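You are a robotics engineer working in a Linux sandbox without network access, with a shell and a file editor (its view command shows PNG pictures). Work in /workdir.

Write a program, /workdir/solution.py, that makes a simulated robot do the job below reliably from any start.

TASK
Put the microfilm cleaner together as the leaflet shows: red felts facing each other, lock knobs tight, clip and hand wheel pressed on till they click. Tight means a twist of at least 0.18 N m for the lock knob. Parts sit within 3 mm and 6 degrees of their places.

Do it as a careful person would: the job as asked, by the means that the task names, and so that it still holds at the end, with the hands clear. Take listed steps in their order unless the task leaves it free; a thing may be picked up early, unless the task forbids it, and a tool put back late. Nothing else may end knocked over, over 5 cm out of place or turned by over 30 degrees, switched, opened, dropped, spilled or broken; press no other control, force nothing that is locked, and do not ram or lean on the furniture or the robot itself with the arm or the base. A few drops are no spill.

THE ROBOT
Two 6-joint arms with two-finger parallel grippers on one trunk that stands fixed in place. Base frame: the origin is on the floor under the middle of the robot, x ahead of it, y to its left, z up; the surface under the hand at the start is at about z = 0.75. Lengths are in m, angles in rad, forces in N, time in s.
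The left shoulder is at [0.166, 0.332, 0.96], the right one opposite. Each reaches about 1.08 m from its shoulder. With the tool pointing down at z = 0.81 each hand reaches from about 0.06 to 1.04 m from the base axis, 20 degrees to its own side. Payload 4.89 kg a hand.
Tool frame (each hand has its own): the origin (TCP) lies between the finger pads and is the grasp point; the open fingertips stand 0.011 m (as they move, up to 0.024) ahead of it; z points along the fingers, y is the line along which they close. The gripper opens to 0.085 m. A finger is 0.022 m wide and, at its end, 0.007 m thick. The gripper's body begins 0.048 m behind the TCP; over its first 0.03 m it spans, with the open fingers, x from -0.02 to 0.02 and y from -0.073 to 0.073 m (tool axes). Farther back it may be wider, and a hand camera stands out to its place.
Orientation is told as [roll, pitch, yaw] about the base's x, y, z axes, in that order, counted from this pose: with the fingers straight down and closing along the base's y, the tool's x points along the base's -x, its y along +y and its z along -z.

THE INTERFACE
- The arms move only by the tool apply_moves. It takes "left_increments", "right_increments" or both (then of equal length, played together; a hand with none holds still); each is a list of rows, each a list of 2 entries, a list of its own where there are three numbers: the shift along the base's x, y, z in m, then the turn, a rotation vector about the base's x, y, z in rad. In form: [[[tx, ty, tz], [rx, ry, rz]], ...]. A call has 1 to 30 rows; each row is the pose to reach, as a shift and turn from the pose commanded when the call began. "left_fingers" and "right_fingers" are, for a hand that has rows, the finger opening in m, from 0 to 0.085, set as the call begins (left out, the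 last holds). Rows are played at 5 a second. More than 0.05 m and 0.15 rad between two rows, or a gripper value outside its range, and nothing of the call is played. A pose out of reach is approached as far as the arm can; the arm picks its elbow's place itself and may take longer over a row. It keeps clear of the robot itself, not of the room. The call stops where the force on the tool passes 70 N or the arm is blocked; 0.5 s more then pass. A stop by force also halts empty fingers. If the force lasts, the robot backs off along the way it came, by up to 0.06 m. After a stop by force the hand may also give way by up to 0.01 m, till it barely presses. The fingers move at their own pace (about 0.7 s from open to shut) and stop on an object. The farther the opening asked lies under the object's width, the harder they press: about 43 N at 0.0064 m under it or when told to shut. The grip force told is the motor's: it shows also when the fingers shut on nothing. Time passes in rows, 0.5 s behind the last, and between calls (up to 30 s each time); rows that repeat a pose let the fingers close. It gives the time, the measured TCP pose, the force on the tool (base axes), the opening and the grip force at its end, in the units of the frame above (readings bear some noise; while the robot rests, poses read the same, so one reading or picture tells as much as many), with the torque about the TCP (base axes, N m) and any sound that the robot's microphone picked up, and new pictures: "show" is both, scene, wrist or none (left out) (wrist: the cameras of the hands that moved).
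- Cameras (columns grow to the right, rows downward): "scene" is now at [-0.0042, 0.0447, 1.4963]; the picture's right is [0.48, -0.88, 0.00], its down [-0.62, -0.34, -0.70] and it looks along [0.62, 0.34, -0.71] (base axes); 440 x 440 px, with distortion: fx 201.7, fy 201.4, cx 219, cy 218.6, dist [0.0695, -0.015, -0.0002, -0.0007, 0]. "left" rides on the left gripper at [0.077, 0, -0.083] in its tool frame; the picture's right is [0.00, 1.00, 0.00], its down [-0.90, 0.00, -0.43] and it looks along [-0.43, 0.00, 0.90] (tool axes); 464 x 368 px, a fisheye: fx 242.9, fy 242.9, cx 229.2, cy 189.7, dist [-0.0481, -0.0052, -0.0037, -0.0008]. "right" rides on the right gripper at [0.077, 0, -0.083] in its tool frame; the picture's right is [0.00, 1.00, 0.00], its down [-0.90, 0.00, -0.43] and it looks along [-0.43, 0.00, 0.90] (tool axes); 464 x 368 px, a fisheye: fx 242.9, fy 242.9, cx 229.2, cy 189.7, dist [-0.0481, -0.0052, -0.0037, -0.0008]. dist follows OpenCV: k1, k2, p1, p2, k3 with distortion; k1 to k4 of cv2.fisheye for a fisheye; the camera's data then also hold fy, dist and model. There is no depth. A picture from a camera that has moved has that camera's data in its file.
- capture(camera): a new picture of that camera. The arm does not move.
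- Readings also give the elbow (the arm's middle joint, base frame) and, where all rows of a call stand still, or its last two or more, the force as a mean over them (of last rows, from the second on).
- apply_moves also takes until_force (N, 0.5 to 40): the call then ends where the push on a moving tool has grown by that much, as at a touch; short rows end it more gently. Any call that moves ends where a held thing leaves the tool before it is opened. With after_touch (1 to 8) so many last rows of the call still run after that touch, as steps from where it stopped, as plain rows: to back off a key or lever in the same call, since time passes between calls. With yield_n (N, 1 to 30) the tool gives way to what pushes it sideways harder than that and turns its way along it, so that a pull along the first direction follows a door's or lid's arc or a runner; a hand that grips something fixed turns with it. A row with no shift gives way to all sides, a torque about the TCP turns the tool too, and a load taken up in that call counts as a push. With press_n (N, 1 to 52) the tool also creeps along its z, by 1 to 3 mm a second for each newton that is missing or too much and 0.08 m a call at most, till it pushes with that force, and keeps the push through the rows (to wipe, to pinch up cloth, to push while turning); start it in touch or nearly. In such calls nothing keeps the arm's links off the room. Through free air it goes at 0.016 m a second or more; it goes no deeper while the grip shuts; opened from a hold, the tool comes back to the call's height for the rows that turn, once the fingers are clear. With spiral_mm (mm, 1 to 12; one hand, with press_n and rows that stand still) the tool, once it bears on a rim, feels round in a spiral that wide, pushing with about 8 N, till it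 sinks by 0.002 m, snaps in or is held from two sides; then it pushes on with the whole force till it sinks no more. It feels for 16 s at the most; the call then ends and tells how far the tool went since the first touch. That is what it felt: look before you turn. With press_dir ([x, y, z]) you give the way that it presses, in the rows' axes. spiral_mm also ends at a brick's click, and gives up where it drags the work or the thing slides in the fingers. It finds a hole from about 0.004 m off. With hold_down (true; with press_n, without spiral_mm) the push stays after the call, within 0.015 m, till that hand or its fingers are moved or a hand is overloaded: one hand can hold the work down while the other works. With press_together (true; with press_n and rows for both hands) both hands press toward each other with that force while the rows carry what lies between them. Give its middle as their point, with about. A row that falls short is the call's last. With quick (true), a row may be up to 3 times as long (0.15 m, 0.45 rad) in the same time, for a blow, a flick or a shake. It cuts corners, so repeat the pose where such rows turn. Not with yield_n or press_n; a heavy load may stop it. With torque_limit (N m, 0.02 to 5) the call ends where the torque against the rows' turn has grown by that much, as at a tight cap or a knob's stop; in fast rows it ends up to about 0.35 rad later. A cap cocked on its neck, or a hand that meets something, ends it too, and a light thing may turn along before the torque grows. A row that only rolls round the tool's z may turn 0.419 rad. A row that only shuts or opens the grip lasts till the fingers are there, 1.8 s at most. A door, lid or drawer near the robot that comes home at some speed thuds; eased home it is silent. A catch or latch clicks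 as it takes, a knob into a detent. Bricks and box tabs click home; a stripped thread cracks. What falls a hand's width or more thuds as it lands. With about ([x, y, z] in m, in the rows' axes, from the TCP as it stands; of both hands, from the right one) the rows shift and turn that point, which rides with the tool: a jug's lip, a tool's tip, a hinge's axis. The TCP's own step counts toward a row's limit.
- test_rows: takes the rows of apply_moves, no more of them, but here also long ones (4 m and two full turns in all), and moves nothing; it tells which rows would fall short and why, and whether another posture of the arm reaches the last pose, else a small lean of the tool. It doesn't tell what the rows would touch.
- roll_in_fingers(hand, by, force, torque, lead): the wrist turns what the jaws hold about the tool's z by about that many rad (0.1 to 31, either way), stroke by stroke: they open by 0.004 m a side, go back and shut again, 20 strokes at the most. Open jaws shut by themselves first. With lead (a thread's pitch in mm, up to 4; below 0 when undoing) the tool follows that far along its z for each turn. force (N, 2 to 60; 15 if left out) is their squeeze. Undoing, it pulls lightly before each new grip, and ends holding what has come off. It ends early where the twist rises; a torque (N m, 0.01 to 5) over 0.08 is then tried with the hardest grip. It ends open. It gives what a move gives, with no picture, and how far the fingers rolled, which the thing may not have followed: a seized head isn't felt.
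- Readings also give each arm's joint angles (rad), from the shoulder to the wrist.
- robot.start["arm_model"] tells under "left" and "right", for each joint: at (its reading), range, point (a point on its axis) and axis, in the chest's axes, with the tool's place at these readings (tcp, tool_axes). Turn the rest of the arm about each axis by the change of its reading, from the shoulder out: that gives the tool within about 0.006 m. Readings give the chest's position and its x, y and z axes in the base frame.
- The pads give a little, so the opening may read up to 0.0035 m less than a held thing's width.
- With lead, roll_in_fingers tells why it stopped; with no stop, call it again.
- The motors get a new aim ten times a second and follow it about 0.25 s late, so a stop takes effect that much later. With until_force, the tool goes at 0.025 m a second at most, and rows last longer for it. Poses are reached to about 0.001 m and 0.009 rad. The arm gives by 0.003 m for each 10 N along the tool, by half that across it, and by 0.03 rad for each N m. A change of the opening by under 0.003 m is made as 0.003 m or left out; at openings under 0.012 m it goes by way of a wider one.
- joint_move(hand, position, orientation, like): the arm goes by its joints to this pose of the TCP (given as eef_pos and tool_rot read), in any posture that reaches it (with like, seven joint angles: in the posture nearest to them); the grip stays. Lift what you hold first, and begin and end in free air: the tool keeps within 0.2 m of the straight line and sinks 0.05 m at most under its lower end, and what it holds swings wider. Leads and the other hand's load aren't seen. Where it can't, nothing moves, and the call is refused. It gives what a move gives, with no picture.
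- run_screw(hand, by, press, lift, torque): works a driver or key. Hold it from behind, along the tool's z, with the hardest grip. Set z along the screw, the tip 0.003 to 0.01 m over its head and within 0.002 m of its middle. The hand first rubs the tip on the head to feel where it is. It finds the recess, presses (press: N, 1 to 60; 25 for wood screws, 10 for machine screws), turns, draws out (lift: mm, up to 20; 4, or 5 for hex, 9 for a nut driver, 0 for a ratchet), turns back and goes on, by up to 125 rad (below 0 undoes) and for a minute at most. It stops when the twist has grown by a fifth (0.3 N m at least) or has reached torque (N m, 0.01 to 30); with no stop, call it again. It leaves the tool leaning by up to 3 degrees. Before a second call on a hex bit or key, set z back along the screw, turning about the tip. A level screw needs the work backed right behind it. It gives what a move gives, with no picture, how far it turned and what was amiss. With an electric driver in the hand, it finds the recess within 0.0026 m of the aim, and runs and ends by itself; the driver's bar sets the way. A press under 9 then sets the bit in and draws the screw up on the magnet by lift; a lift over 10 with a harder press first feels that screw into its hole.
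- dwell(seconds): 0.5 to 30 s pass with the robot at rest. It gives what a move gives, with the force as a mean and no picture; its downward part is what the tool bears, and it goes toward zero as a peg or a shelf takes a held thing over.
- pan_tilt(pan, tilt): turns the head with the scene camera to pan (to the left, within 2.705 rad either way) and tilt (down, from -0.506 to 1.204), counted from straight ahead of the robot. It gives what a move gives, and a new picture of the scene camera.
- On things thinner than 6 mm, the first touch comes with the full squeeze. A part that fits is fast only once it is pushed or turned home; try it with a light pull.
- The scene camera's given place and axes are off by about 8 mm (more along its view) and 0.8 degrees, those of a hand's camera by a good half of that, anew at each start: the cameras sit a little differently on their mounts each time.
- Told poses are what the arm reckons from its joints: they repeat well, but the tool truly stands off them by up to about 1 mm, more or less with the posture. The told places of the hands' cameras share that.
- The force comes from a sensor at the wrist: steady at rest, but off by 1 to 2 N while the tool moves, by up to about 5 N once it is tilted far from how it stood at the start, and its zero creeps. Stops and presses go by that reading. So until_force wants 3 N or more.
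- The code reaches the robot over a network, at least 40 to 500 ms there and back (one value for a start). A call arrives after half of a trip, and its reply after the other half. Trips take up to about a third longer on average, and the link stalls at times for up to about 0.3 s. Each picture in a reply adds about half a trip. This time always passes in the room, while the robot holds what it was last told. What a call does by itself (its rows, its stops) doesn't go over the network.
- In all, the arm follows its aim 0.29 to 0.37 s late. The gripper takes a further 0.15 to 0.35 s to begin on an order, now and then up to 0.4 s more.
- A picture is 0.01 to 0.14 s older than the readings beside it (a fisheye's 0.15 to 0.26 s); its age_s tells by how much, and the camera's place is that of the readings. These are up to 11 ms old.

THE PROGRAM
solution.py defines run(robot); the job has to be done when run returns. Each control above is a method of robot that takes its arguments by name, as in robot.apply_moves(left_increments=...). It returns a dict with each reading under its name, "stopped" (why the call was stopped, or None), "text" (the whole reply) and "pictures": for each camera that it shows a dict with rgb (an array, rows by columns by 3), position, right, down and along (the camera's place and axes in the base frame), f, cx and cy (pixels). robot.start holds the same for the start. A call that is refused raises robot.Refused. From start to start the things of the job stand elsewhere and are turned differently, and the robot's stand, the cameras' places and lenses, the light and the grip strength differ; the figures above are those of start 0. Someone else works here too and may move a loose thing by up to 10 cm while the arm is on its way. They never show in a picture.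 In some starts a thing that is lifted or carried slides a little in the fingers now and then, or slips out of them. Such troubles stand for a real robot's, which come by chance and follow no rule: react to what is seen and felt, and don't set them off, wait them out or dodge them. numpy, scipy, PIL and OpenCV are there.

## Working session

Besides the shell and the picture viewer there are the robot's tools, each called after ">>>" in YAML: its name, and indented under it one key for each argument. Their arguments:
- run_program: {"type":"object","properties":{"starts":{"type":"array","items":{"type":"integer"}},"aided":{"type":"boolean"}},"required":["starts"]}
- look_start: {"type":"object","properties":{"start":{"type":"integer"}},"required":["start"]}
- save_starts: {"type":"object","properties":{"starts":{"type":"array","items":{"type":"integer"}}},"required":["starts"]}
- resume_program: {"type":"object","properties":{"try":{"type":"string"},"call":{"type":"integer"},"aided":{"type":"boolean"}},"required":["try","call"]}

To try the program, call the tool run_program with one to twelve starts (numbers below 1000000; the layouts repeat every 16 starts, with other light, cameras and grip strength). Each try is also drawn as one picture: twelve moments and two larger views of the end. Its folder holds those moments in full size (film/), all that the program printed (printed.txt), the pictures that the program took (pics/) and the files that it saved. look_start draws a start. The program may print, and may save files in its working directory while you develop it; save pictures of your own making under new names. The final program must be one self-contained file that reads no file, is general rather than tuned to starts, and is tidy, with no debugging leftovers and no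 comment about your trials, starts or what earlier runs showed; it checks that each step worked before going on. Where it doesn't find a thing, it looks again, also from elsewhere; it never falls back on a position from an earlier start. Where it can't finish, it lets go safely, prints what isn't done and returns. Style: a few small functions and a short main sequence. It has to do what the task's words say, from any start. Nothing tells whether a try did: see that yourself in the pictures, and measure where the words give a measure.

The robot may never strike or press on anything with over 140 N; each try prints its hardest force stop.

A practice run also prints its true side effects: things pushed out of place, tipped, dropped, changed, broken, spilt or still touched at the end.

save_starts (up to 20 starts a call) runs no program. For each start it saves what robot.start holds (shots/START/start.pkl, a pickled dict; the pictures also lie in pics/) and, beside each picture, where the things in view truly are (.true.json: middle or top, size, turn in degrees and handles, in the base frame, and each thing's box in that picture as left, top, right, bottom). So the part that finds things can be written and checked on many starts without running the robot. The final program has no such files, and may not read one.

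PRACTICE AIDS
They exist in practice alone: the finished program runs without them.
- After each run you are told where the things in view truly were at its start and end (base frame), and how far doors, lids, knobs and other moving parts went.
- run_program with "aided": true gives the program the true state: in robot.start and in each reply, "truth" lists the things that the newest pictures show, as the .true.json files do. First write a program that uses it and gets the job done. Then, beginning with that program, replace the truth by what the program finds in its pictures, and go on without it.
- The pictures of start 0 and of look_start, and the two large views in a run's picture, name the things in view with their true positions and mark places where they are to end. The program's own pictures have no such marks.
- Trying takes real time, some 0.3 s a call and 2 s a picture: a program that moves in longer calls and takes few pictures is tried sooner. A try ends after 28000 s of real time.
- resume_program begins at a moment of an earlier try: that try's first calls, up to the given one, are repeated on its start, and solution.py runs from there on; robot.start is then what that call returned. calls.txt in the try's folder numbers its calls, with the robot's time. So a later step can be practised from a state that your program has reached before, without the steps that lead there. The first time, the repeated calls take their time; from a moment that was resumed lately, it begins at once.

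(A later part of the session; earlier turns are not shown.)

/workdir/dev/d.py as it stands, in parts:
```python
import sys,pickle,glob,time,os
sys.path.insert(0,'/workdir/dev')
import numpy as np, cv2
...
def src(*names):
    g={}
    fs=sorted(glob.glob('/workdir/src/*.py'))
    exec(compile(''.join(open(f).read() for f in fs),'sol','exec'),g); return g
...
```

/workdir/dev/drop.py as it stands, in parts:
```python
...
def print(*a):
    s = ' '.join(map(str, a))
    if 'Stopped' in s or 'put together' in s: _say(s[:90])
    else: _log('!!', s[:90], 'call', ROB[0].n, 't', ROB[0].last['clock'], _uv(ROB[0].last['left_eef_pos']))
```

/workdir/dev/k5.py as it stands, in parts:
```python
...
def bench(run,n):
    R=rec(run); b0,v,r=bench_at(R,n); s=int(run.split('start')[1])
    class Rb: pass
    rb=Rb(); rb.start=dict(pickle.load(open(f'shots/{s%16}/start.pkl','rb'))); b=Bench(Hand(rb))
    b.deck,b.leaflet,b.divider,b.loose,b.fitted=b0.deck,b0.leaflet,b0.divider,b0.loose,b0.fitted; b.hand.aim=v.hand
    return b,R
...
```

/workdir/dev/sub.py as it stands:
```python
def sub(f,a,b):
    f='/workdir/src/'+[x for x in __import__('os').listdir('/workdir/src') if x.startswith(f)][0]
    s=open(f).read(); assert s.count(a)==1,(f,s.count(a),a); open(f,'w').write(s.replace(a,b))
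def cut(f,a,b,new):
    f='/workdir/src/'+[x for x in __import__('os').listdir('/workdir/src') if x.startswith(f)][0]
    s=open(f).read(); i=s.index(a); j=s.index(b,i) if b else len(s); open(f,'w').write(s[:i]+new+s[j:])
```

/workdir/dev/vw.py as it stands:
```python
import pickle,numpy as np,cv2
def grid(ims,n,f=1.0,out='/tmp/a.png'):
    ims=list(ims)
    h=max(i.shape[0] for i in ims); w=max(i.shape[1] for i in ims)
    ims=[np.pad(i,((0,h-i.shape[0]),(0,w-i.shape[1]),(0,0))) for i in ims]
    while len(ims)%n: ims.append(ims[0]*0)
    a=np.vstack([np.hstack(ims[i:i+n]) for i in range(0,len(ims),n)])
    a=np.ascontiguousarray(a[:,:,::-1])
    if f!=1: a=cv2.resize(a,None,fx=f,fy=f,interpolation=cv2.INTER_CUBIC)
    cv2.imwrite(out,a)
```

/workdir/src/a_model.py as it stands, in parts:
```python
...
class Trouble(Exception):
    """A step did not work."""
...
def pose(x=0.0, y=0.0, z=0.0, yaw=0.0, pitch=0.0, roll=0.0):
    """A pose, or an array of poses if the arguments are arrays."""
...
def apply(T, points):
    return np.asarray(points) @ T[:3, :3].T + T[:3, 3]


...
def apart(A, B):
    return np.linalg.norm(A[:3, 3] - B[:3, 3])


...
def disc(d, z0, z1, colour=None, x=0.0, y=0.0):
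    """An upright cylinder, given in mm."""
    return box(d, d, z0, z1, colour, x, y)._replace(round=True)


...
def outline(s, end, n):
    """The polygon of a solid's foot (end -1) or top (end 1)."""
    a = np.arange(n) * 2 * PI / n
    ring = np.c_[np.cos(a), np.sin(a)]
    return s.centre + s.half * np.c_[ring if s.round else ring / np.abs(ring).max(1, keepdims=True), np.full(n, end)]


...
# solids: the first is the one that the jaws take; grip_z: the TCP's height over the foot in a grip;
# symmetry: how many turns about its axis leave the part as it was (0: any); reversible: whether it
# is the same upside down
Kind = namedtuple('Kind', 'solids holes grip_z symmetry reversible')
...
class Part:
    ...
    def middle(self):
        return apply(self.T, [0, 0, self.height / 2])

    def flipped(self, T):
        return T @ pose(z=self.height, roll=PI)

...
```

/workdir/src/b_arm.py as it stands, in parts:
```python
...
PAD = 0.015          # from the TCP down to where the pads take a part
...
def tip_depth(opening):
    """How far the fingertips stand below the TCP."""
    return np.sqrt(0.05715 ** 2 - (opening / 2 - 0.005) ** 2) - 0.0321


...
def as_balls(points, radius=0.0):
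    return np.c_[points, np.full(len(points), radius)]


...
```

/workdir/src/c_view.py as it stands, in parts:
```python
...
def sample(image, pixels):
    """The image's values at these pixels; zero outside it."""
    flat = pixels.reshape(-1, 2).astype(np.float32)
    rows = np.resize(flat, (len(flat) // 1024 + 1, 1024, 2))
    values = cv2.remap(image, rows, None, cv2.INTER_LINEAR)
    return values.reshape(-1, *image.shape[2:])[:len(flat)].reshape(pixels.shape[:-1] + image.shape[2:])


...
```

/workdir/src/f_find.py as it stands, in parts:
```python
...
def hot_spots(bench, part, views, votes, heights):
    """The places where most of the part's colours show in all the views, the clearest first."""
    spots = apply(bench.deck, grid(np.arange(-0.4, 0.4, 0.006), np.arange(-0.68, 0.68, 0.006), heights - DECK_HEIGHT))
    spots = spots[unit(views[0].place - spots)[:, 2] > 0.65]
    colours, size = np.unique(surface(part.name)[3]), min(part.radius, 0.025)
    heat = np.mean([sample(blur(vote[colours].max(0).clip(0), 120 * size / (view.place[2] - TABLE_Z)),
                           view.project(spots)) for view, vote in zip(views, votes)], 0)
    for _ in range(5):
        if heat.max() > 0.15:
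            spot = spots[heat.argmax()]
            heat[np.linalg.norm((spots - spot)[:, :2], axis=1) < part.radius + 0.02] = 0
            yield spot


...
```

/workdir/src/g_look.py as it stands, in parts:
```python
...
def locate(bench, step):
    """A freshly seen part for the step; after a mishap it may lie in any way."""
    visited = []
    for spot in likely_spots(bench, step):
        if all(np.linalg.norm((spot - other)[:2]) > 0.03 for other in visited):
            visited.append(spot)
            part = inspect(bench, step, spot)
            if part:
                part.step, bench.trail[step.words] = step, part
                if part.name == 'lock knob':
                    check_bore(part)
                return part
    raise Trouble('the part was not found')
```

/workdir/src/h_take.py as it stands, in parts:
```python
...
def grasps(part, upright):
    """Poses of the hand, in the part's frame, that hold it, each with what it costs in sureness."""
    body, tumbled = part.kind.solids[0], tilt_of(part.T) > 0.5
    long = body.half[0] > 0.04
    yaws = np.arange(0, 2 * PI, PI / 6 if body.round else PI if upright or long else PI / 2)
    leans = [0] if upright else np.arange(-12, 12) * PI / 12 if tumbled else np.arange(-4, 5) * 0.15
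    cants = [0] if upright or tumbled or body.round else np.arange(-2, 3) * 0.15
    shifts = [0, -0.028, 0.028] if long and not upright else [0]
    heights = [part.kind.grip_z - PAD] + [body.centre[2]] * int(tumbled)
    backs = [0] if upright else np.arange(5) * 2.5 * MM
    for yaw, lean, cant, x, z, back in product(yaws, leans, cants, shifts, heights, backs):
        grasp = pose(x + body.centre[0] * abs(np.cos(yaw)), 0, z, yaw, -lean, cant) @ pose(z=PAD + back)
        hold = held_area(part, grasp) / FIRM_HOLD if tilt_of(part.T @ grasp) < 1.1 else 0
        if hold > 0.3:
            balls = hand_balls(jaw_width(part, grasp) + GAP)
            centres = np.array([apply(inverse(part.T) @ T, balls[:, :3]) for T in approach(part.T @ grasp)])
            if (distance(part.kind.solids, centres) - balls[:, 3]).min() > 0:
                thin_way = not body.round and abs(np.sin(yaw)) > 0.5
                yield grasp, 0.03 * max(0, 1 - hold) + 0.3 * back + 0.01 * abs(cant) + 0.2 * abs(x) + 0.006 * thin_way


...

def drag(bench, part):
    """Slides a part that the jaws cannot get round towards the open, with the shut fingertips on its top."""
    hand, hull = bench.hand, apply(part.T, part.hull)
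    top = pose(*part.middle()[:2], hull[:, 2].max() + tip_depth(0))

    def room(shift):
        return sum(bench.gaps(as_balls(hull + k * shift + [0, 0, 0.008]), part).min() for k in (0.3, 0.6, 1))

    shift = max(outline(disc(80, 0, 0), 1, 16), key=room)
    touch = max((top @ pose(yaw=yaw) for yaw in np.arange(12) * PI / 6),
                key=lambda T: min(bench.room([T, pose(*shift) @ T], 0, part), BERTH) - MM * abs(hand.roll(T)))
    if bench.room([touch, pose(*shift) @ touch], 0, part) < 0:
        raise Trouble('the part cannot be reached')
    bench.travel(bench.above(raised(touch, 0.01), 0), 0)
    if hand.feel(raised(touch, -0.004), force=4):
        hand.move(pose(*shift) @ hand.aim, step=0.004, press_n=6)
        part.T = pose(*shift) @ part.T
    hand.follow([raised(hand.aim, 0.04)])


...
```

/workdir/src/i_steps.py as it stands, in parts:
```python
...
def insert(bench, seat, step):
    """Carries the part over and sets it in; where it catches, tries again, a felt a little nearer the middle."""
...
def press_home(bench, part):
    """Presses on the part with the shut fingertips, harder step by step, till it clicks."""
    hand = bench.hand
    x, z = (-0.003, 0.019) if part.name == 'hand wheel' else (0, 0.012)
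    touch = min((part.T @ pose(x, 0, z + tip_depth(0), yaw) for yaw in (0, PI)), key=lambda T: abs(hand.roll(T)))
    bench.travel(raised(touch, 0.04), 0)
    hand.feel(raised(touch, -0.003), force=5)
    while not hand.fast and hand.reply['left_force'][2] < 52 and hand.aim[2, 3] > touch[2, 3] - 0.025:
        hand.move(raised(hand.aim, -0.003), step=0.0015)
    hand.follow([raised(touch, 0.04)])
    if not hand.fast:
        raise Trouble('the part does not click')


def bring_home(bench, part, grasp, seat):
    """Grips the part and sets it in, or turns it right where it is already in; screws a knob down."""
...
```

```bash
cd /workdir; cp -r src src_bak_029; for s in 164 165 173; do echo == $s; grep -n -A40 -m1 "^pad clip" runs/028_start$s/log.txt | cut -c1-190; done; cat dev/x/go.py; ls dev/x; cat dev/fake.py | head -80
```

```text
== 164
100:pad clip t 780.6 call 395 #96 spot [-144.  406.  -24.] -> [-144.  405.  -24.] views 1 | true [-1.   0.3 -0.3] tilt 0/0 dyaw 0.4 loose 4
101-    measure 1.0  | true [-0.7  0.5 -0.5] tilt 0/0 dyaw 0.4
102-    measure 0.99  | true [-0.6  0.4 -0.7] tilt 0/0 dyaw 0.4
103-   DROP pad clip [-102.  216.   47.]
104-!! pad clip: drop call 405 t 798.9 [-101.  216.   47.]
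105-    in place pad clip 3 None #101
106-pad clip t 817.9 call 414 #101 spot [-111.  258.  -24.] -> [-145.  277.  -24.] views 3 loose 4
107-    measure 0.99 
108-    measure 0.99 
109-    load [0.93, 0.89, 0.6, 0.53] #104   | true [ 0.  -0.1 -0. ] tilt 180/0 dyaw -0.0
110-    lower True [ 0.1  0.1 -1.8] call 425
111-   [force] 853.9 [-6.4, 0.3, 29.4] press_home do_step
112-   [force] 855.2 [-8.0, 0.0, 36.6] press_home do_step
113-   [force] 856.6 [-10.1, 0.0, 43.8] press_home do_step
114-   [force] 857.9 [-11.4, 0.2, 50.7] press_home do_step
115-   [force] 859.3 [-13.2, 0.2, 58.0] press_home do_step
116-!! pad clip: the part does not click call 438 t 860.7 [-54.   5. 118.]
117-    in place pad clip 3 (True_, (0.96), 0.94, ' | true [-0.  -0.3 -0.4] tilt 180/0 dyaw 0.1') #107
118-pad clip t 875.7 call 446 #107 spot [-54.   5.  47.] -> [-54.   5.  47.] views 3 | true [-0.  -0.3 -0.4] tilt 180/0 dyaw 0.1 loose 4
119-   [force] 891.8 [-8.3, 0.0, 36.6] press_home do_step
120-   [force] 893.3 [-10.1, 0.1, 43.9] press_home do_step
121-   [force] 894.6 [-12.0, 0.0, 50.7] press_home do_step
122-   [force] 896.0 [-13.6, -0.1, 57.7] press_home do_step
123-!! pad clip: the part does not click call 457 t 897.3 [-54.   5. 118.]
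124-    in place pad clip 3 (True_, (0.97), 0.96, ' | true [-0.1 -0.3 -0.2] tilt 180/0 dyaw 0.2') #110
125-pad clip t 912.5 call 465 #110 spot [-54.   5.  47.] -> [-54.   5.  47.] views 3 | true [-0.1 -0.3 -0.2] tilt 180/0 dyaw 0.2 loose 4
126-   [force] 928.5 [-8.6, 0.1, 36.1] press_home do_step
127-   [force] 929.9 [-10.3, 0.1, 43.3] press_home do_step
128-   [force] 931.2 [-12.0, 0.1, 50.3] press_home do_step
129-   [force] 932.6 [-13.4, 0.0, 57.6] press_home do_step
130-!! pad clip: the part does not click call 476 t 934.0 [-54.   5. 118.]
131-calibrated [ 2.1 -0.5 -2.9 -2.4 -0.1 -8.6] 0.3
132-    in place pad clip 3 (True_, (0.95), 0.95, ' | true [-0.1 -0.4 -0.8] tilt 180/0 dyaw 0.1') #121
133-pad clip t 975.6 call 502 #121 spot [-54.   5.  47.] -> [-54.   5.  47.] views 3 | true [-0.1 -0.4 -0.8] tilt 180/0 dyaw 0.1 loose 4
134-   [force] 990.4 [-6.7, -0.6, 30.0] press_home do_step
135-   [force] 991.7 [-8.2, -0.5, 37.3] press_home do_step
136-   [force] 993.1 [-10.0, -0.7, 44.4] press_home do_step
137-   [force] 994.5 [-11.7, -0.7, 51.3] press_home do_step
138-   [force] 995.8 [-13.3, -0.7, 58.4] press_home do_step
139-!! pad clip: the part does not click call 513 t 997.2 [-55.   5. 118.]
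140-    in place pad clip 3 (True_, (0.96), 0.93, ' | true [-0.1 -0.3 -0.5] tilt 180/0 dyaw 0.1') #124
== 165
105:pad clip t 922.1 call 429 #117 spot [ 20. 389. -24.] -> [ 21. 389. -24.] views 1 | true [-0.3  0.3  0.4] tilt 0/0 dyaw 0.6 loose 4
106-    measure 0.87  | true [-0.2 -0.3  0.5] tilt 0/0 dyaw 0.5
107-    measure 0.92  | true [-0.1 -0.3  0.4] tilt 0/0 dyaw 0.5
108-   DROP pad clip [  4. 304.  52.]
109-!! pad clip: drop call 439 t 941.5 [  4. 304.  52.]
110-    in place pad clip 3 None #122
111-pad clip t 961.1 call 448 #122 spot [ 12. 347. -23.] -> [ 13. 338. -24.] views 3 | true [-0.3  0.4  0.8] tilt 180/0 dyaw 0.1 loose 4
112-    measure 0.92  | true [-0.2  0.5  0.7] tilt 180/0 dyaw 0.1
113-    measure 0.93  | true [-0.3  0.4  0.6] tilt 180/0 dyaw 0.1
114-    load [0.98, 0.99, 0.54, 0.51] #125   | true [-0.7 -0.1  0.6] tilt 179/0 dyaw -0.1
115-    lower True [-0.1 -0.2 -1.7] call 459
116-   [force] 997.3 [-6.9, -0.4, 29.6] press_home do_step
117-   [force] 998.7 [-8.7, -0.6, 36.7] press_home do_step
118-   [force] 1000.1 [-10.5, -0.4, 43.9] press_home do_step
119-   [force] 1001.6 [-12.3, -0.7, 50.8] press_home do_step
120-   [force] 1003.0 [-13.7, -0.7, 57.9] press_home do_step
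121-!! pad clip: the part does not click call 472 t 1004.4 [-54.   5. 117.]
122-    in place pad clip 3 (True_, (0.94), 0.93, ' | true [-0.2 -0.1  0.6] tilt 180/0 dyaw -0.0') #128
123-pad clip t 1020.4 call 480 #128 spot [-54.   5.  47.] -> [-54.   5.  47.] views 3 | true [-0.2 -0.1  0.6] tilt 180/0 dyaw -0.0 loose 4
124-   [force] 1037.1 [-8.6, -0.1, 36.3] press_home do_step
125-   [force] 1038.5 [-10.2, -0.3, 43.3] press_home do_step
126-   [force] 1040.0 [-12.0, -0.8, 50.5] press_home do_step
127-   [force] 1041.4 [-13.6, -0.9, 57.3] press_home do_step
128-!! pad clip: the part does not click call 491 t 1042.8 [-54.   5. 118.]
129-    in place pad clip 3 (True_, (0.94), 0.94, ' | true [-0.5  0.   0.6] tilt 180/0 dyaw -0.1') #131
130-pad clip t 1058.7 call 499 #131 spot [-54.   5.  47.] -> [-54.   4.  47.] views 3 | true [-0.5  0.   0.6] tilt 180/0 dyaw -0.1 loose 4
131-   [force] 1075.4 [-8.7, -0.2, 35.8] press_home do_step
132-   [force] 1076.8 [-10.3, -0.4, 43.3] press_home do_step
133-   [force] 1078.3 [-12.0, -0.8, 50.0] press_home do_step
134-   [force] 1079.7 [-13.5, -0.8, 57.1] press_home do_step
135-!! pad clip: the part does not click call 510 t 1081.2 [-54.   5. 118.]
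136-calibrated [ -1.5  -1.8  -5.1 -13.   13.3  -3.3] 0.26
137-    in place pad clip 3 (True_, (0.95), 0.94, ' | true [-0.5 -0.   0.8] tilt 180/0 dyaw -0.1') #142
138-pad clip t 1126.0 call 536 #142 spot [-54.   5.  47.] -> [-54.   5.  47.] views 3 | true [-0.5 -0.   0.8] tilt 180/0 dyaw -0.1 loose 4
139-   [force] 1142.8 [-8.2, -0.3, 36.0] press_home do_step
140-   [force] 1144.2 [-10.1, -0.3, 43.2] press_home do_step
141-   [force] 1145.7 [-11.7, -0.7, 50.4] press_home do_step
142-   [force] 1147.1 [-13.3, -0.7, 57.4] press_home do_step
143-!! pad clip: the part does not click call 547 t 1148.6 [-53.   5. 118.]
144-    in place pad clip 3 (True_, (0.95), 0.94, ' | true [-0.4  0.   0.7] tilt 180/0 dyaw -0.1') #145
145-pad clip t 1164.9 call 555 #145 spot [-54.   5.  47.] -> [-54.   5.  47.] views 3 | true [-0.4  0.   0.7] tilt 180/0 dyaw -0.1 loose 4
== 173
123:pad clip t 1205.6 call 538 #139 spot [-131.  304.  -24.] -> [-131.  304.  -24.] views 1 | true [ 0.6  0.  -0.8] tilt 0/0 dyaw -0.3 loose 4
124-    measure 0.89  | true [ 0.4  0.4 -0.7] tilt 0/0 dyaw -0.4
125-    measure 0.93  | true [ 0.5  0.3 -0.6] tilt 0/0 dyaw -0.4
126-   DROP pad clip [-100.  185.   47.]
127-!! pad clip: drop call 548 t 1225.7 [-101.  185.   47.]
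128-    in place pad clip 3 None #144
129-pad clip t 1246.4 call 557 #144 spot [-111.  225.  -25.] -> [-115.  238.  -17.] views 3 | true [ 0.3  0.5 -0.2] tilt 90/90 dyaw 0.5 loose 4
130-    ferry pad clip None
131-    in place pad clip 3 None #147
132-pad clip t 1274.0 call 567 #147 spot [-131.  275.  -17.] -> [-130.  274.  -17.] views 3 | true [ 0.6  0.2 -0.3] tilt 90/90 dyaw -0.2 loose 4
133-    ferry pad clip None
134-    in place pad clip 3 None #150
135-pad clip t 1302.5 call 577 #150 spot [-170.  274.  -17.] -> [-168.  274.  -17.] views 3 | true [-0.5  0.3  0.2] tilt 90/90 dyaw -0.3 loose 4
136-    ferry pad clip None
137-calibrated [ 0.6  7.8 -3.1 -0.3 -8.3 -2.9] 0.36
138-    in place pad clip 3 None #161
139-pad clip t 1363.7 call 605 #161 spot [-205.  290.  -17.] -> [-205.  289.  -17.] views 3 | true [ 0.5  0.4 -0.3] tilt 90/90 dyaw -0.4 loose 4
140-    ferry pad clip None
141-    in place pad clip 3 None #164
142-pad clip t 1391.8 call 615 #164 spot [-245.  289.  -17.] -> [-245.  290.  -17.] views 3 | true [ 0.2  0.3 -0.2] tilt 90/90 dyaw 0.3 loose 4
143-    ferry pad clip None
144-    in place pad clip 3 None #167
145-pad clip t 1419.4 call 625 #167 spot [-282.  305.  -17.] -> [-281.  305.  -16.] views 3 | true [ 0.  -0.1 -0.3] tilt 90/90 dyaw 1.0 loose 4
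146-    ferry pad clip None
147-    in place pad clip 3 None #170
148-pad clip t 1446.7 call 635 #170 spot [-321.  305.  -16.] -> [-321.  305.  -17.] views 3 | true [ 0.4  0.3 -0.3] tilt 90/90 dyaw 0.8 loose 4
149-    ferry pad clip None
150-    in place pad clip 3 None #173
151-pad clip t 1473.8 call 645 #173 spot [-358.  320.  -17.] -> [-357.  320.  -17.] views 3 | true [-0.1 -0.4 -0. ] tilt 90/90 dyaw 0.4 loose 4
152-    ferry pad clip None
153-calibrated [ 0.9  8.3 -3.3  0.2 -9.2 -3.3] 0.34
154-    in place pad clip 3 None #184
155-pad clip t 1534.7 call 673 #184 spot [-398.  320.  -17.] -> [-397.  319.  -16.] views 3 | true [ 0.3  0.4 -0.5] tilt 90/90 dyaw 0.1 loose 4
156-    ferry pad clip None
157-   [heard] 1548.7 thud, thud
158-    in place pad clip 3 None #187
159-pad clip t 1561.7 call 683 #187 spot [-434.  334.  -16.] -> None loose 3
160-Traceback (most recent call last):
161-  File "solution.py", line 1612, in run
162-    _run(r)
163-    ~~~~^^^
def exp(b):
    try: assemble(b)
    except Trouble as e: print('Stopped', e)
    withdraw(b)
go.py
wheel.py
"""kinematic dry run: python3 dev/fake.py lay|rand|tumble first last"""
from d import *
from multiprocessing import Pool
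LAY=pickle.load(open('dev/lays.pkl','rb'))
def one(a):
    mode,s=a; g=src(); P=g['Part']; rng=np.random.default_rng(s)
    class R:
        class Refused(Exception): pass
    st=pickle.load(open(f'shots/{s%16}/start.pkl','rb')); r=R(); r.start=dict(st)
    hand=g['Hand'](r); b=g['Bench'](hand); L=LAY[s%16]
    c=([t['centre'] for t in L if t['name']=='cleaner deck']+[[0.61,0.4]])[0]
    b.deck=pose(c[0],c[1],0.78); b.divider=b.deck@pose(0.333)
    b.leaflet=([pose(*t['centre'][:2],0.75,np.radians(t['yaw']+90))@pose(-0.0965) for t in L if t['name']=='leaflet']+[b.deck@pose(0.1225,0,-0.03)])[0]@LEAFLET_SLOPE
    b.loose=[P(t['name'],tpart(t).T) for t in L if t['name'] in KINDS]
    def free(p,gap):
        h=apply(p.T,p.hull); return b.gaps(np.c_[h,0*h[:,0]],p).min()>gap and not any(p.overlaps(q) for q in b.loose if q is not p)
    if mode=='rand':
        b.loose=[]
        for k in STEPS:
            while True:
                p=P(k.name,b.deck@pose(rng.uniform(-.235,.285),rng.uniform(-.52,.52),-.03,rng.uniform(-PI,PI)))
                if free(p,0.022) and distance([box(200,490,-50,50,x=220)],apply(inverse(b.deck)@p.T,p.hull)).min()>0: break
            b.loose.append(p)
    if mode=='tumble':
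        for p in b.loose:
            if p.name in('pad clip','film platter'): continue
            T0=p.T
            for _ in range(100):
                sp=rng.integers(4)*PI/2 if p.name.startswith('felt') else rng.choice([0,PI])
                tip=PI/2 if p.name!='hand wheel' else 2.55
                p.T=p.resting(pose(*T0[:3,3]+rng.normal(size=3)*0.03,rng.uniform(-PI,PI),tip)@pose(yaw=sp if p.name!='hand wheel' else PI))
                if free(p,0.01): break
    out=[]; hi=[0]; rows=[0]; held=[]; gr=g['grip']
    def grip(b_,p,G): held[:]=[p]; gr(b_,p,G)
    def play(poses,opening=None,**o):
        prev=hand.aim
        for T in poses:
            an=np.linalg.norm(Rotation.from_matrix(T[:3,:3]@prev[:3,:3].T).as_rotvec())
            assert apart(T,prev)<0.05 and an<(0.419 if apart(T,prev)<0.002 else 0.15),(apart(T,prev),an); prev=T
            if np.linalg.norm(hand.balls(T,0.05)[0,:3]-hand.base)>0.808 or abs(hand.roll(T))>2.9: out.append('SLACK')
        rows[0]+=len(poses)+3; hand.aim=poses[-1]
        if b.load: hi[0]=max(hi[0],max(T[2,3] for T in poses)-b.load.kind.grip_z-0.75)
        if opening is not None: hand.reply['left_opening']=opening if opening>0 or not held or 'press' in sys._getframe(3).f_code.co_name else held[0].width
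        hand.fast|='press' in sys._getframe(2).f_code.co_name; return 'torque_limit' in o
    hand.play=play; hand.measured=lambda:hand.aim; hand.look=lambda:None
    def locate(bench,step):
        p=min([p for p in b.loose if p.name==step.name],key=lambda p:apart(p.T,b.deck@step.seat)); n=0
        for T in g['viewpoints'](b,p.middle()):
            b.travel(T,OPEN); n+=1
            if mode!='tumble': break
        if n<(3 if mode=='tumble' else 1): out.append('NOVIEW')
        p.step=step; b.trail[step.words]=p; return p
    def check_seat(bench,p): b.travel(raised(hand.aim,0.02),0.06); g['accept'](b,p)
    fe=g['ferry']
    def ferry(bench,p): fe(bench,p); q=held[0]; out.append(f"F{'' if q is p else 'n'}:{q.name.split()[-1][:4]}{tilt_of(q.grasp):.1f}"+(str((np.round(apply(inverse(b.deck),p.middle())*1e3),round(yaw_of(p.T),2),[(round(hand.roll(p.T@G),2),round(b.room([p.T@G],.048,p),3),round(b.room([g['seats'](b,p.step)[0]@G],.034,p),3)) for G,_ in g['grasps'](p,True)])).replace('np.float64','') if os.environ.get('V') else ''))
    tr=b.travel
    def travel(goal,opening=None):
        try: tr(goal,opening)
        except g['Trouble']:
            w=max(hand.opening(),opening or 0); f=lambda T:(np.round(apply(inverse(b.deck),T[:3,3])*1e3),round(tilt_of(T),2),round(hand.roll(T),2),round(b.room([T],w)*1e3,1))
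            if os.environ.get('V'): [print(f(T)) for T in b.route(goal,0,w,.013)[0]]
            out.append(f"<{sys._getframe(1).f_code.co_name} {f(hand.aim)} -> {f(goal)} {[round(b.route(goal,k,w,.013)[1]*1e3,1) for k in (0,.08,.16,.26)]}>".replace('np.float64','').replace('array','')); raise
    b.travel=travel
    def pr(*a):
        p=b.trail[b.steps_left()[0].words]; out.append('['+' '.join(a)+' '+str(np.round(apply(inverse(b.deck),p.middle())[:2]*1e3))+']'); p.T=b.deck@p.step.seat; b.load=None; b.loose.remove(p); b.fitted.append(p)
    g.update(grip=grip,measure_deck=lambda *a:True,doubt_felts=lambda *a:None,locate=locate,check_seat=check_seat,ferry=ferry,measure=lambda *a:None,check_load=lambda *a:None,twist=lambda *a:True,print=pr)
    t0=time.time(); hand.aim=b.deck@camera_at(-0.02,0.38,0.33,0,0.2)
    try: g['assemble'](b)
    except g['Trouble'] as e: out.append(str(e))
    return f"{s} {' '.join(out)} | hi {hi[0]*1e3:.0f} t {rows[0]/5:.0f} cpu {time.time()-t0:.0f}"
for s in Pool(2).imap(one,[(sys.argv[1],s) for s in range(int(sys.argv[2]),int(sys.argv[3]))]): print(s)
```

```bash
cd /workdir/dev; cat > /tmp/e1.py <<'EOF'
import sys; sys.path.insert(0,'/workdir/dev')
from sub import *
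sub('f_', "if heat.max() > 0.15:", "if heat.max(initial=0) > 0.15:")
sub('f_', """    heat = np.mean([sample(""", """    heat = np.mean([sample(""")
sub('i_', """    if not hand.fast:
        raise Trouble('the part does not click')
""", """    if not hand.fast:
        if part.kind.reversible:    # it must be upside down, then
            part.T = part.flipped(part.T)
        raise Trouble('the part does not click')
""")
sub('g_', """                part.step, bench.trail[step.words] = step, part
""", """                if part.kind.reversible and part.T[2, 2] * bench.trail.get(step.words, part).T[2, 2] < -0.5:
                    part.T = part.flipped(part.T)
                part.step, bench.trail[step.words] = step, part
""")
sub('a_', """# symmetry: how many turns about its axis leave the part as it was (0: any); reversible: whether it
# is the same upside down""", """# symmetry: how many turns about its axis leave the part as it was (0: any); reversible: whether it
# looks the same upside down""")
sub('h_', """    heights = [part.kind.grip_z - PAD] + [body.centre[2]] * int(tumbled)
""", """    heights = [part.kind.grip_z - PAD] + [body.centre[2]] * int(tumbled) + [0] * int(tumbled and long)
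""")
cut('h_', "def drag(", "    touch = max((top", '''def drag(bench, part):
    """With the shut fingertips on a part that the jaws cannot get round, slides it into the open or tips it flat."""
    hand, hull = bench.hand, apply(part.T, part.hull)
    top = pose(*part.middle()[:2], hull[:, 2].max() + tip_depth(0))
    on_edge = part.name == 'pad clip' and abs(part.T[2, 1]) > 0.9

    def merit(shift):
        gaps = [bench.gaps(as_balls(hull + k * shift + [0, 0, 0.008]), part).min() for k in (0.3, 0.6, 1)]
        return np.minimum(gaps, 0.06).sum() - 0.1 * apart(pose(*shift) @ top, bench.deck)

    shift = max(np.outer((-0.03, 0.03), part.T[:3, 2] * [1, 1, 0]) if on_edge else outline(disc(80, 0, 0), 1, 16),
                key=merit)
''')
EOF
python3 /tmp/e1.py; cd /workdir; python3 - <<'EOF'
import sys; sys.path.insert(0,'dev')
import numpy as np, cv2
from d import *
g=src()
print(g['sample'](np.zeros((10,10),np.float32), np.zeros((0,2))).shape)
EOF
cat dev/d.py | head -60
```

```text
(0,)
import sys,pickle,glob,time,os
sys.path.insert(0,'/workdir/dev')
import numpy as np, cv2
from vw import grid as sheet
np.set_printoptions(precision=2,suppress=True,linewidth=170)
def src(*names):
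    g={}
    fs=sorted(glob.glob('/workdir/src/*.py'))
    exec(compile(''.join(open(f).read() for f in fs),'sol','exec'),g); return g
globals().update({k:v for k,v in src().items() if not k.startswith('__')})
def rec(run): return pickle.load(open(f'/workdir/runs/{run}/rec.pkl','rb'))
def runs(prefix): return sorted([os.path.basename(os.path.dirname(f)) for f in glob.glob(f'/workdir/runs/{prefix}*/rec.pkl')],key=lambda s:(s[:3],int(s.split('start')[1].split('_')[0])))
def hand_of(pic):
    A=np.array([pic['right'],pic['down'],pic['along']]).T; u,_,v=np.linalg.svd(A); A=u@v
    a=np.radians(25.3); L=np.array([[0,1,0],[np.cos(a),0,np.sin(a)],[np.sin(a),0,-np.cos(a)]]).T
    T=np.eye(4); T[:3,:3]=A@L.T; T[:3,3]=pic['position']-T[:3,:3]@CAMERA; return T
def state_pose(st):
    r,p,y=st['left_tool_rot']; return pose(*st['left_eef_pos'],y,p,r)
def view(r,mount=np.zeros(6)): return View(r['pic'],mount,state_pose(r['state']),r['state']['left_opening'])
def tpart(t):
    k=KINDS[t['name']]; p=Part(t['name'],np.eye(4)); c=t['centre']
    p.T=pose(c[0],c[1],c[2]-p.height/2 if t['foot_top_z'][0]>0.7505 else 0.75,np.radians(t['yaw']+(90 if t['name'].startswith('felt') else 0))); return p
def overlay(v,part,f=3,half=60,marks=None):
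    c=v.project(part.middle()); M=np.array([[f,0,f*(half-c[0])],[0,f,f*(half-c[1])]])
    im=cv2.warpAffine(u8(v.rgb),M,(2*half*f,2*half*f),flags=cv2.INTER_CUBIC)
    P,_=edge_points(v,part.kind,part.T)
    for q in v.project(apply(part.T,P)): cv2.circle(im,tuple(np.round((M@[*q,1])*16).astype(int)),14,(0,255,0),-1,cv2.LINE_AA,4)
    return im
def u8(a): return np.clip(a,0,255).astype(np.uint8)

class B: pass
CAL=pickle.load(open('/workdir/dev/cal010.pkl','rb'))
def scene(run):
    R=rec(run); m,D=CAL[run] if run in CAL else (R['extra']['mount'],R['extra']['deck'])
    b=B(); b.deck=D; b.fitted=[]; b.loose=[]; b.mount=m
    v0=view([r for r in R['rec'] if r['tag'] in('over','cal')][0],m); b.leaflet=find_leaflet(v0,D); b.divider=D@pose(0.334)
    return R,b

def bench_at(R,i):
    e=R['extra']; b=B(); b.deck,b.leaflet,b.divider,b.mount=e["deck"],e["leaflet"],e["divider"],e['mount']
    b.hand=B(); b.hand.fast=False; b.trail={}
    r=R["rec"][i]; b.loose=[Part(n,T,s) for n,T,s in r['loose']]; b.fitted=[Part(n,T) for n,T in r['fitted']]
    v=view(r,b.mount); v.table=v.clear*table_top(b,v); return b,v,r
```

```bash
cd /workdir; python3 dev/mk.py 028_start164 446 dev/x/go.py; sed -n 444,448p runs/028_start164/calls.txt | cut -c1-150
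```

```text
444 869.9 s capture
445 875.7 s apply_moves
446 875.8 s capture
447 881.9 s apply_moves
448 885.0 s apply_moves
```

>>> resume_program:
  try: "028_start164"
  call: 446
  aided: true

```text
start 164: the program ran to its end; ended at 1297 s after 201 calls; force stops 0; side effects: none; picture: runs/029_start164/film.png
truly, at the start (base frame, m): film platter middle [0.592, 0.628, 0.769], turned -176.0 degrees; film platter middle [0.442, 0.117, 0.769], turned -91.0 degrees; film roll middle [0.699, 0.119, 0.767], turned -149.0 degrees; empty core middle [0.697, 0.777, 0.767], turned -62.0 degrees; guide roller middle [0.867, 0.615, 0.77], turned -87.0 degrees; dust roller middle [0.714, 0.625, 0.769], turned -110.0 degrees; felt pad block middle [0.648, -0.038, 0.77], turned 105.0 degrees; felt pad block middle [0.603, -0.102, 0.77], turned 162.0 degrees; lock knob middle [0.848, 0.696, 0.759], turned 75.0 degrees; lock knob middle [0.807, -0.157, 0.759], turned -144.0 degrees; pad clip middle [0.515, 0.755, 0.756], turned -105.0 degrees; hand wheel middle [0.842, -0.023, 0.77], turned 159.0 degrees
truly, at the end (base frame, m): film platter middle [0.693, 0.435, 0.802], turned 180.0 degrees; film platter middle [0.693, 0.265, 0.802], turned -90.0 degrees; film roll middle [0.692, 0.435, 0.803], turned -141.0 degrees; empty core middle [0.693, 0.265, 0.803], turned -98.0 degrees; guide roller middle [0.606, 0.28, 0.803], turned -122.0 degrees; dust roller middle [0.606, 0.46, 0.802], turned -116.0 degrees; felt pad block middle [0.616, 0.355, 0.8], turned 90.0 degrees; felt pad block middle [0.595, 0.355, 0.8], turned -90.0 degrees; lock knob middle [0.693, 0.435, 0.831], turned -179.0 degrees; lock knob middle [0.693, 0.265, 0.831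], turned -113.0 degrees; pad clip middle [0.606, 0.355, 0.827], turned 90.0 degrees; hand wheel middle [0.606, 0.224, 0.803], turned -91.0 degrees; cleaner deck middle [0.66, 0.35, 0.79], turned -90.0 degrees; leaflet middle [0.87, 0.356, 0.883], turned -88.0 degrees
truly, parts that move: lamp three post turns from -25 (shut) to 25 (open) degrees: 0 at the start, 0 to 0 on the way, 0 at the end; lamp three shade turns from -50 (shut) to 50 (open) degrees: 0 at the start, 0 to 0 on the way, 0 at the end
pad clip: the part does not click
guide roller: the part has shifted in the fingers
hand wheel:  row 7 : the held thing left the tool; the commanded pose
```

```bash
cd /workdir; cut -c1-200 runs/029_start164/log.txt | head -70
```

```text
    in place pad clip 3 (True_, (0.96), 0.92, ' | true [-0.1 -0.2 -0.3] tilt 180/0 dyaw 0.1') #2
pad clip t 888.9 call 6 #2 spot [-54.   5.  47.] -> [-54.   5.  47.] views 3 | true [-0.1 -0.2 -0.3] tilt 180/0 dyaw 0.1 loose 4
   [force] 903.5 [-7.2, -1.0, 30.0] press_home do_step
   [force] 904.8 [-8.9, -0.9, 36.9] press_home do_step
   [force] 906.2 [-11.0, -0.6, 44.1] press_home do_step
   [force] 907.6 [-12.7, -0.4, 51.4] press_home do_step
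   [force] 909.0 [-14.3, -0.7, 58.0] press_home do_step
!! pad clip: the part does not click call 17 t 910.4 [-54.   5. 118.]
    in place pad clip 3 (True_, (0.96), 0.92, ' | true [ 0.2 -0.4 -0. ] tilt 180/0 dyaw 0.1') #5
pad clip t 925.5 call 25 #5 spot [-54.   5.  47.] -> [-54.   5.  47.] views 3 | true [ 0.2 -0.4 -0. ] tilt 180/0 dyaw 0.1 loose 4
    ferry pad clip ((0.79), (0.79), ([-220., -270.,   18.]))
    measure 0.89  | true [-0.2  0.2  0.1] tilt 180/179 dyaw -21.4
    measure 0.81  | true [-0.4  0.1 -0.2] tilt 180/179 dyaw -82.8
    in place pad clip 3 None #10
pad clip t 974.8 call 44 #10 spot [-225. -267.   18.] -> [-226. -266.   18.] views 3 | true [ 0.5 -0.3 -0.3] tilt 90/90 dyaw 0.2 loose 4
    ferry pad clip ((0.52), (1.05), ([-220., -270.,  -30.]))
    measure 0.82  | true [-0.2 -0.5 -0. ] tilt 90/90 dyaw 0.2
    measure 0.82  | true [-0.2 -0.4  0.1] tilt 90/90 dyaw 0.1
    in place pad clip 3 None #15
pad clip t 1021.6 call 62 #15 spot [-220. -270.  -24.] -> [-219. -270.  -24.] views 3 | true [ 0.  -0.4  0. ] tilt 0/0 dyaw 0.2 loose 4
    measure 0.99  | true [-0.3 -0.1  0. ] tilt 0/0 dyaw 0.3
    measure 0.99  | true [-0.3 -0.  -0.1] tilt 0/0 dyaw 0.3
    load [0.89, 0.85, 0.47, 0.46] #18   | true [ 0.2  0.6 -0.2] tilt 0/0 dyaw -0.0
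    lower True [ 0.  -0.4 -0.4] call 73
   [force] 1056.1 [-7.0, -0.6, 29.5] press_home do_step
   [heard] 1057.5 snap
   [force] 1057.5 [-8.1, -0.2, 34.5] press_home do_step
    in place pad clip 1 (True_, (1.0), 0.85, ' | true [ 0.1 -0.  -0.3] tilt 0/0 dyaw -0.0') #19
dust roller t 1064.3 call 87 #20 spot [ 55. 275. -11.] -> [ 54. 276. -11.] views 1 | true [-0.  -0.7 -0.7] tilt 0/0 loose 3
    measure 0.96  | true [-0.1 -0.5 -0.6] tilt 0/0
    measure 0.96  | true [-0.2 -0.6 -0.5] tilt 0/0
    load [0.95, 0.94, 0.95, 0.16] #23   | true [-0.4 -0.   0.4] tilt 0/0
    lower True [ 0.5  0.4 -0.5] call 98
    in place dust roller 1 (True, (1.0), 0.88, ' | true [-0.1 -0.3 -0.7] tilt 0/0') #24
guide roller t 1092.8 call 104 #25 spot [207. 265. -10.] -> [208. 265.  -9.] views 1 | true [-0.9  0.5 -0.7] tilt 0/0 loose 2
    ferry guide roller ((0.3), (0.3), ([ 80., 300., -31.]))
    measure 0.75  | true [ 0.2 -0.8 -0.7] tilt 0/0
    measure 0.76  | true [ 0.2 -0.7 -1. ] tilt 0/0
    in place guide roller 3 None #30
guide roller t 1135.8 call 122 #30 spot [ 80. 300. -10.] -> [ 79. 299. -10.] views 3 | true [-0.3 -0.3 -0.3] tilt 0/0 loose 2
    measure 0.74  | true [-0.4 -0.  -0.2] tilt 0/0
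    measure 0.74  | true [-0.3 -0.  -0.1] tilt 0/0
    check_load failed, match [0.17, 0.19, 0.27, 0.32] # 33  | true [ 0.  -0.1  4.6] tilt 1/1
!! guide roller: the part has shifted in the fingers call 131 t 1156.6 [-54. -70.  89.]
    in place guide roller 3 None #36
guide roller t 1185.1 call 144 #36 spot [-160.  -60.  -10.] -> [-160.  -60.  -10.] views 3 | true [ 0.  -0.1 -0.3] tilt 0/0 loose 2
    measure 0.7  | true [-0.1 -0.1 -0.1] tilt 0/0
    measure 0.7  | true [-0.2 -0.1 -0.2] tilt 0/0
    load [0.72, 0.73, 0.25, 0.25] #39   | true [-0.   0.3 -0.3] tilt 0/0
    lower True [ 0.2 -0.1 -0.4] call 155
    in place guide roller 1 (True, (0.95), 0.68, ' | true [-0.3 -0.4 -0.8] tilt 0/0') #40
hand wheel t 1214.0 call 161 #41 spot [ 182. -373.  -10.] -> [ 182. -373.  -10.] views 1 | true [-0.7 -0.6 -0.2] tilt 0/0 dyaw 1.7 loose 1
    measure 0.76  | true [-0.3 -0.6 -0.5] tilt 0/0 dyaw 1.7
    measure 0.76  | true [ 0.  -0.6 -0.8] tilt 0/0 dyaw 1.7
!! hand wheel:  row 7 : the held thing left the tool; the commanded pose is now the measured one call 169 t 1229.3 [  85. -273.   47.]
    in place hand wheel 3 None #46
hand wheel t 1249.0 call 178 #46 spot [ 109. -296.  -10.] -> [ 130. -332.  -10.] views 3 | true [0.1 0.  0.2] tilt 0/0 dyaw -0.9 loose 1
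    measure 0.75  | true [ 0.  -0.   0.4] tilt 0/0 dyaw -0.7
    measure 0.74  | true [ 0.1 -0.1  0.3] tilt 0/0 dyaw -1.4
    load [0.28, 0.25, 0.88, 0.88] #49 SLID [ 0.  -0.  -7.1] rot [-0.   0.   0.6]  | true [-1.2 -0.  -7.5] tilt 2/0 dyaw -1.8
    lower True [ 0.2 -0.3 -0.4] call 189
   [heard] 1288.3 snap
    in place hand wheel 1 (True_, (0.72), 0.68, ' | true [ 0.2 -0.5 -0.3] tilt 0/0 dyaw 0.3') #50
END clock 1296.6 cpu 40.5
```

View /workdir/runs/029_start164/film.png

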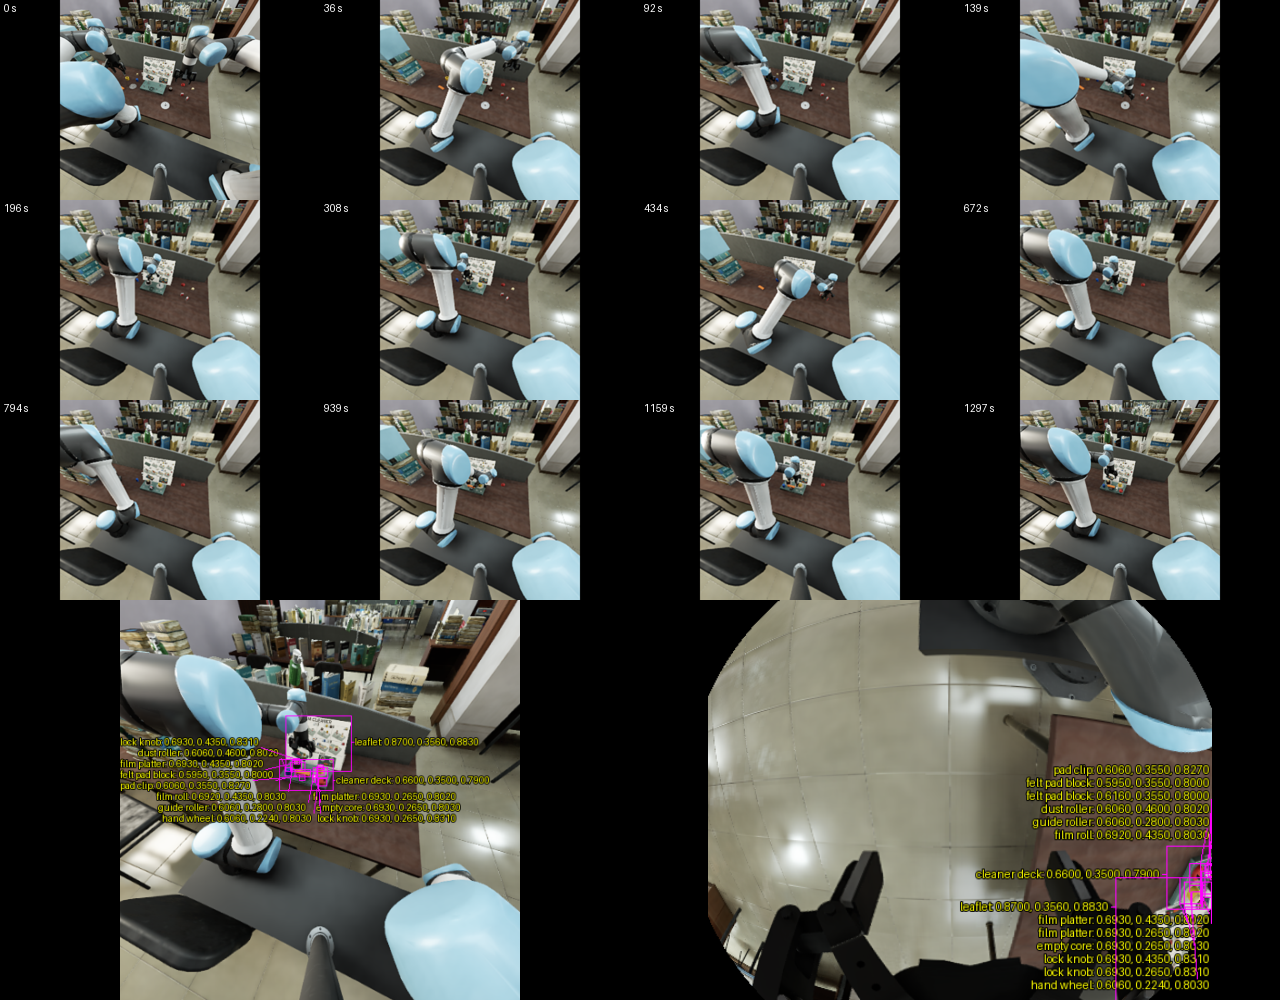

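```bash
cd /workdir; python3 dev/mk.py 028_start173 557 dev/x/go.py; sed -n 556,558p runs/028_start173/calls.txt | cut -c1-150
```

```text
556 1246.4 s apply_moves
557 1246.7 s capture
558 1253.1 s apply_moves
```

>>> resume_program:
  try: "028_start173"
  call: 557
  aided: true

```text
start 173: the program ran to its end; ended at 1641 s after 159 calls; force stops 0; side effects: none; picture: runs/030_start173/film.png
truly, at the start (base frame, m): film platter middle [0.724, 0.624, 0.769], turned -102.0 degrees; film platter middle [0.724, 0.09, 0.769], turned -78.0 degrees; film roll middle [0.489, 0.044, 0.767], turned -26.0 degrees; empty core middle [0.838, 0.629, 0.767], turned -73.0 degrees; guide roller middle [0.621, 0.736, 0.77], turned 39.0 degrees; dust roller middle [0.742, 0.727, 0.769], turned -42.0 degrees; felt pad block middle [0.856, 0.045, 0.77], turned -73.0 degrees; felt pad block middle [0.51, 0.133, 0.77], turned -163.0 degrees; lock knob middle [0.782, 0.808, 0.759], turned 8.0 degrees; lock knob middle [0.564, -0.028, 0.759], turned -23.0 degrees; pad clip middle [0.529, 0.655, 0.756], turned 157.0 degrees; hand wheel middle [0.821, -0.084, 0.77], turned 70.0 degrees; cleaner deck middle [0.66, 0.35, 0.79], turned -90.0 degrees; leaflet middle [0.879, 0.35, 0.883], turned -90.0 degrees
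truly, at the end (base frame, m): film platter middle [0.693, 0.435, 0.802], turned -90.0 degrees; film platter middle [0.693, 0.265, 0.802], turned -90.0 degrees; film roll middle [0.693, 0.435, 0.803], turned -14.0 degrees; empty core middle [0.693, 0.265, 0.803], turned 163.0 degrees; guide roller middle [0.621, 0.736, 0.77], turned 39.0 degrees; dust roller middle [0.742, 0.727, 0.769], turned -42.0 degrees; felt pad block middle [0.595, 0.355, 0.8], turned -90.0 degrees; felt pad block middle [0.617, 0.355, 0.8], turned 90.0 degrees; lock knob middle [0.693, 0.435, 0.831], turned -103.0 degrees; lock knob middle [0.693, 0.265, 0.831], turned 150.0 degrees; pad clip middle [0.546, 0.586, 0.764], turned -176.0 degrees; hand wheel middle [0.821, -0.084, 0.77], turned 70.0 degrees; cleaner deck middle [0.66, 0.35, 0.79], turned -90.0 degrees; leaflet middle [0.879, 0.35, 0.883], turned -90.0 degrees
truly, parts that move: lamp three post turns from -25 (shut) to 25 (open) degrees: 0 at the start, 0 to 0 on the way, 0 at the end; lamp three shade turns from -50 (shut) to 50 (open) degrees: 0 at the start, 0 to 0 on the way, 0 at the end
Stopped the pad clip could not be fitted
```

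```bash
cd /workdir; cut -c1-200 runs/030_start173/log.txt | head -50
```

```text
    in place pad clip 3 None #2
pad clip t 1262.3 call 6 #2 spot [-111.  225.  -25.] -> [-115.  238.  -17.] views 3 | true [ 0.2  0.3 -0.2] tilt 90/90 dyaw 0.6 loose 4
    ferry pad clip None
    in place pad clip 3 None #5
pad clip t 1289.3 call 16 #5 spot [-116.  268.  -17.] -> [-116.  267.  -17.] views 3 | true [-0.4  0.   0.1] tilt 90/90 dyaw -0.2 loose 4
    ferry pad clip None
    in place pad clip 3 None #8
pad clip t 1315.7 call 26 #8 spot [-116.  237.  -17.] -> [-116.  237.  -17.] views 3 | true [ 0.5  0.5 -0.3] tilt 90/90 dyaw 0.0 loose 4
    ferry pad clip None
    in place pad clip 3 None #11
pad clip t 1342.5 call 36 #11 spot [-117.  267.  -17.] -> [-116.  266.  -17.] views 3 | true [ 0.3  0.  -0.2] tilt 90/90 dyaw -0.1 loose 4
    ferry pad clip None
calibrated [ 0.8  7.8 -3.2 -0.4 -8.7 -3.3] 0.36
    in place pad clip 3 None #22
pad clip t 1400.5 call 64 #22 spot [-115.  236.  -17.] -> [-115.  237.  -17.] views 3 | true [-0.2  0.   0. ] tilt 90/90 dyaw -0.4 loose 4
    ferry pad clip None
    in place pad clip 3 None #25
pad clip t 1427.7 call 74 #25 spot [-116.  267.  -17.] -> [-116.  266.  -17.] views 3 | true [ 0.1  0.2 -0.1] tilt 90/90 dyaw -0.6 loose 4
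    ferry pad clip None
    in place pad clip 3 None #28
pad clip t 1454.3 call 84 #28 spot [-114.  236.  -17.] -> [-114.  236.  -17.] views 3 | true [ 0.7 -0.1 -0.3] tilt 90/90 dyaw -0.6 loose 4
    ferry pad clip None
    in place pad clip 3 None #31
pad clip t 1481.3 call 94 #31 spot [-116.  266.  -17.] -> [-116.  266.  -17.] views 3 | true [ 0.5  0.4 -0.3] tilt 90/90 dyaw -0.3 loose 4
    ferry pad clip None
    in place pad clip 3 None #34
pad clip t 1507.8 call 104 #34 spot [-114.  236.  -17.] -> [-116.  236.  -16.] views 3 | true [ 0.4 -0.4 -0.5] tilt 90/88 dyaw -0.2 loose 4
    ferry pad clip None
calibrated [ 0.6  8.4 -3.1  1.3 -9.2 -0.9] 0.37
    in place pad clip 3 None #45
pad clip t 1566.7 call 132 #45 spot [-118.  266.  -17.] -> [-117.  265.  -17.] views 3 | true [ 0.4  0.4 -0.4] tilt 90/89 dyaw 0.4 loose 4
    ferry pad clip None
    in place pad clip 3 None #48
pad clip t 1594.0 call 142 #48 spot [-115.  235.  -17.] -> [-115.  234.  -17.] views 3 | true [ 0.4 -0.2 -0.2] tilt 90/90 dyaw -0.4 loose 4
    ferry pad clip None
    in place pad clip 3 None #51
pad clip t 1621.3 call 152 #51 spot [-117.  264.  -17.] -> [-117.  263.  -17.] views 3 | true [-0.4  0.2  0.1] tilt 90/90 dyaw 0.6 loose 4
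    ferry pad clip None
!! Stopped the pad clip could not be fitted call 156 t 1634.5 [-115.  234.   59.]
END clock 1641.3 cpu 50.4
```

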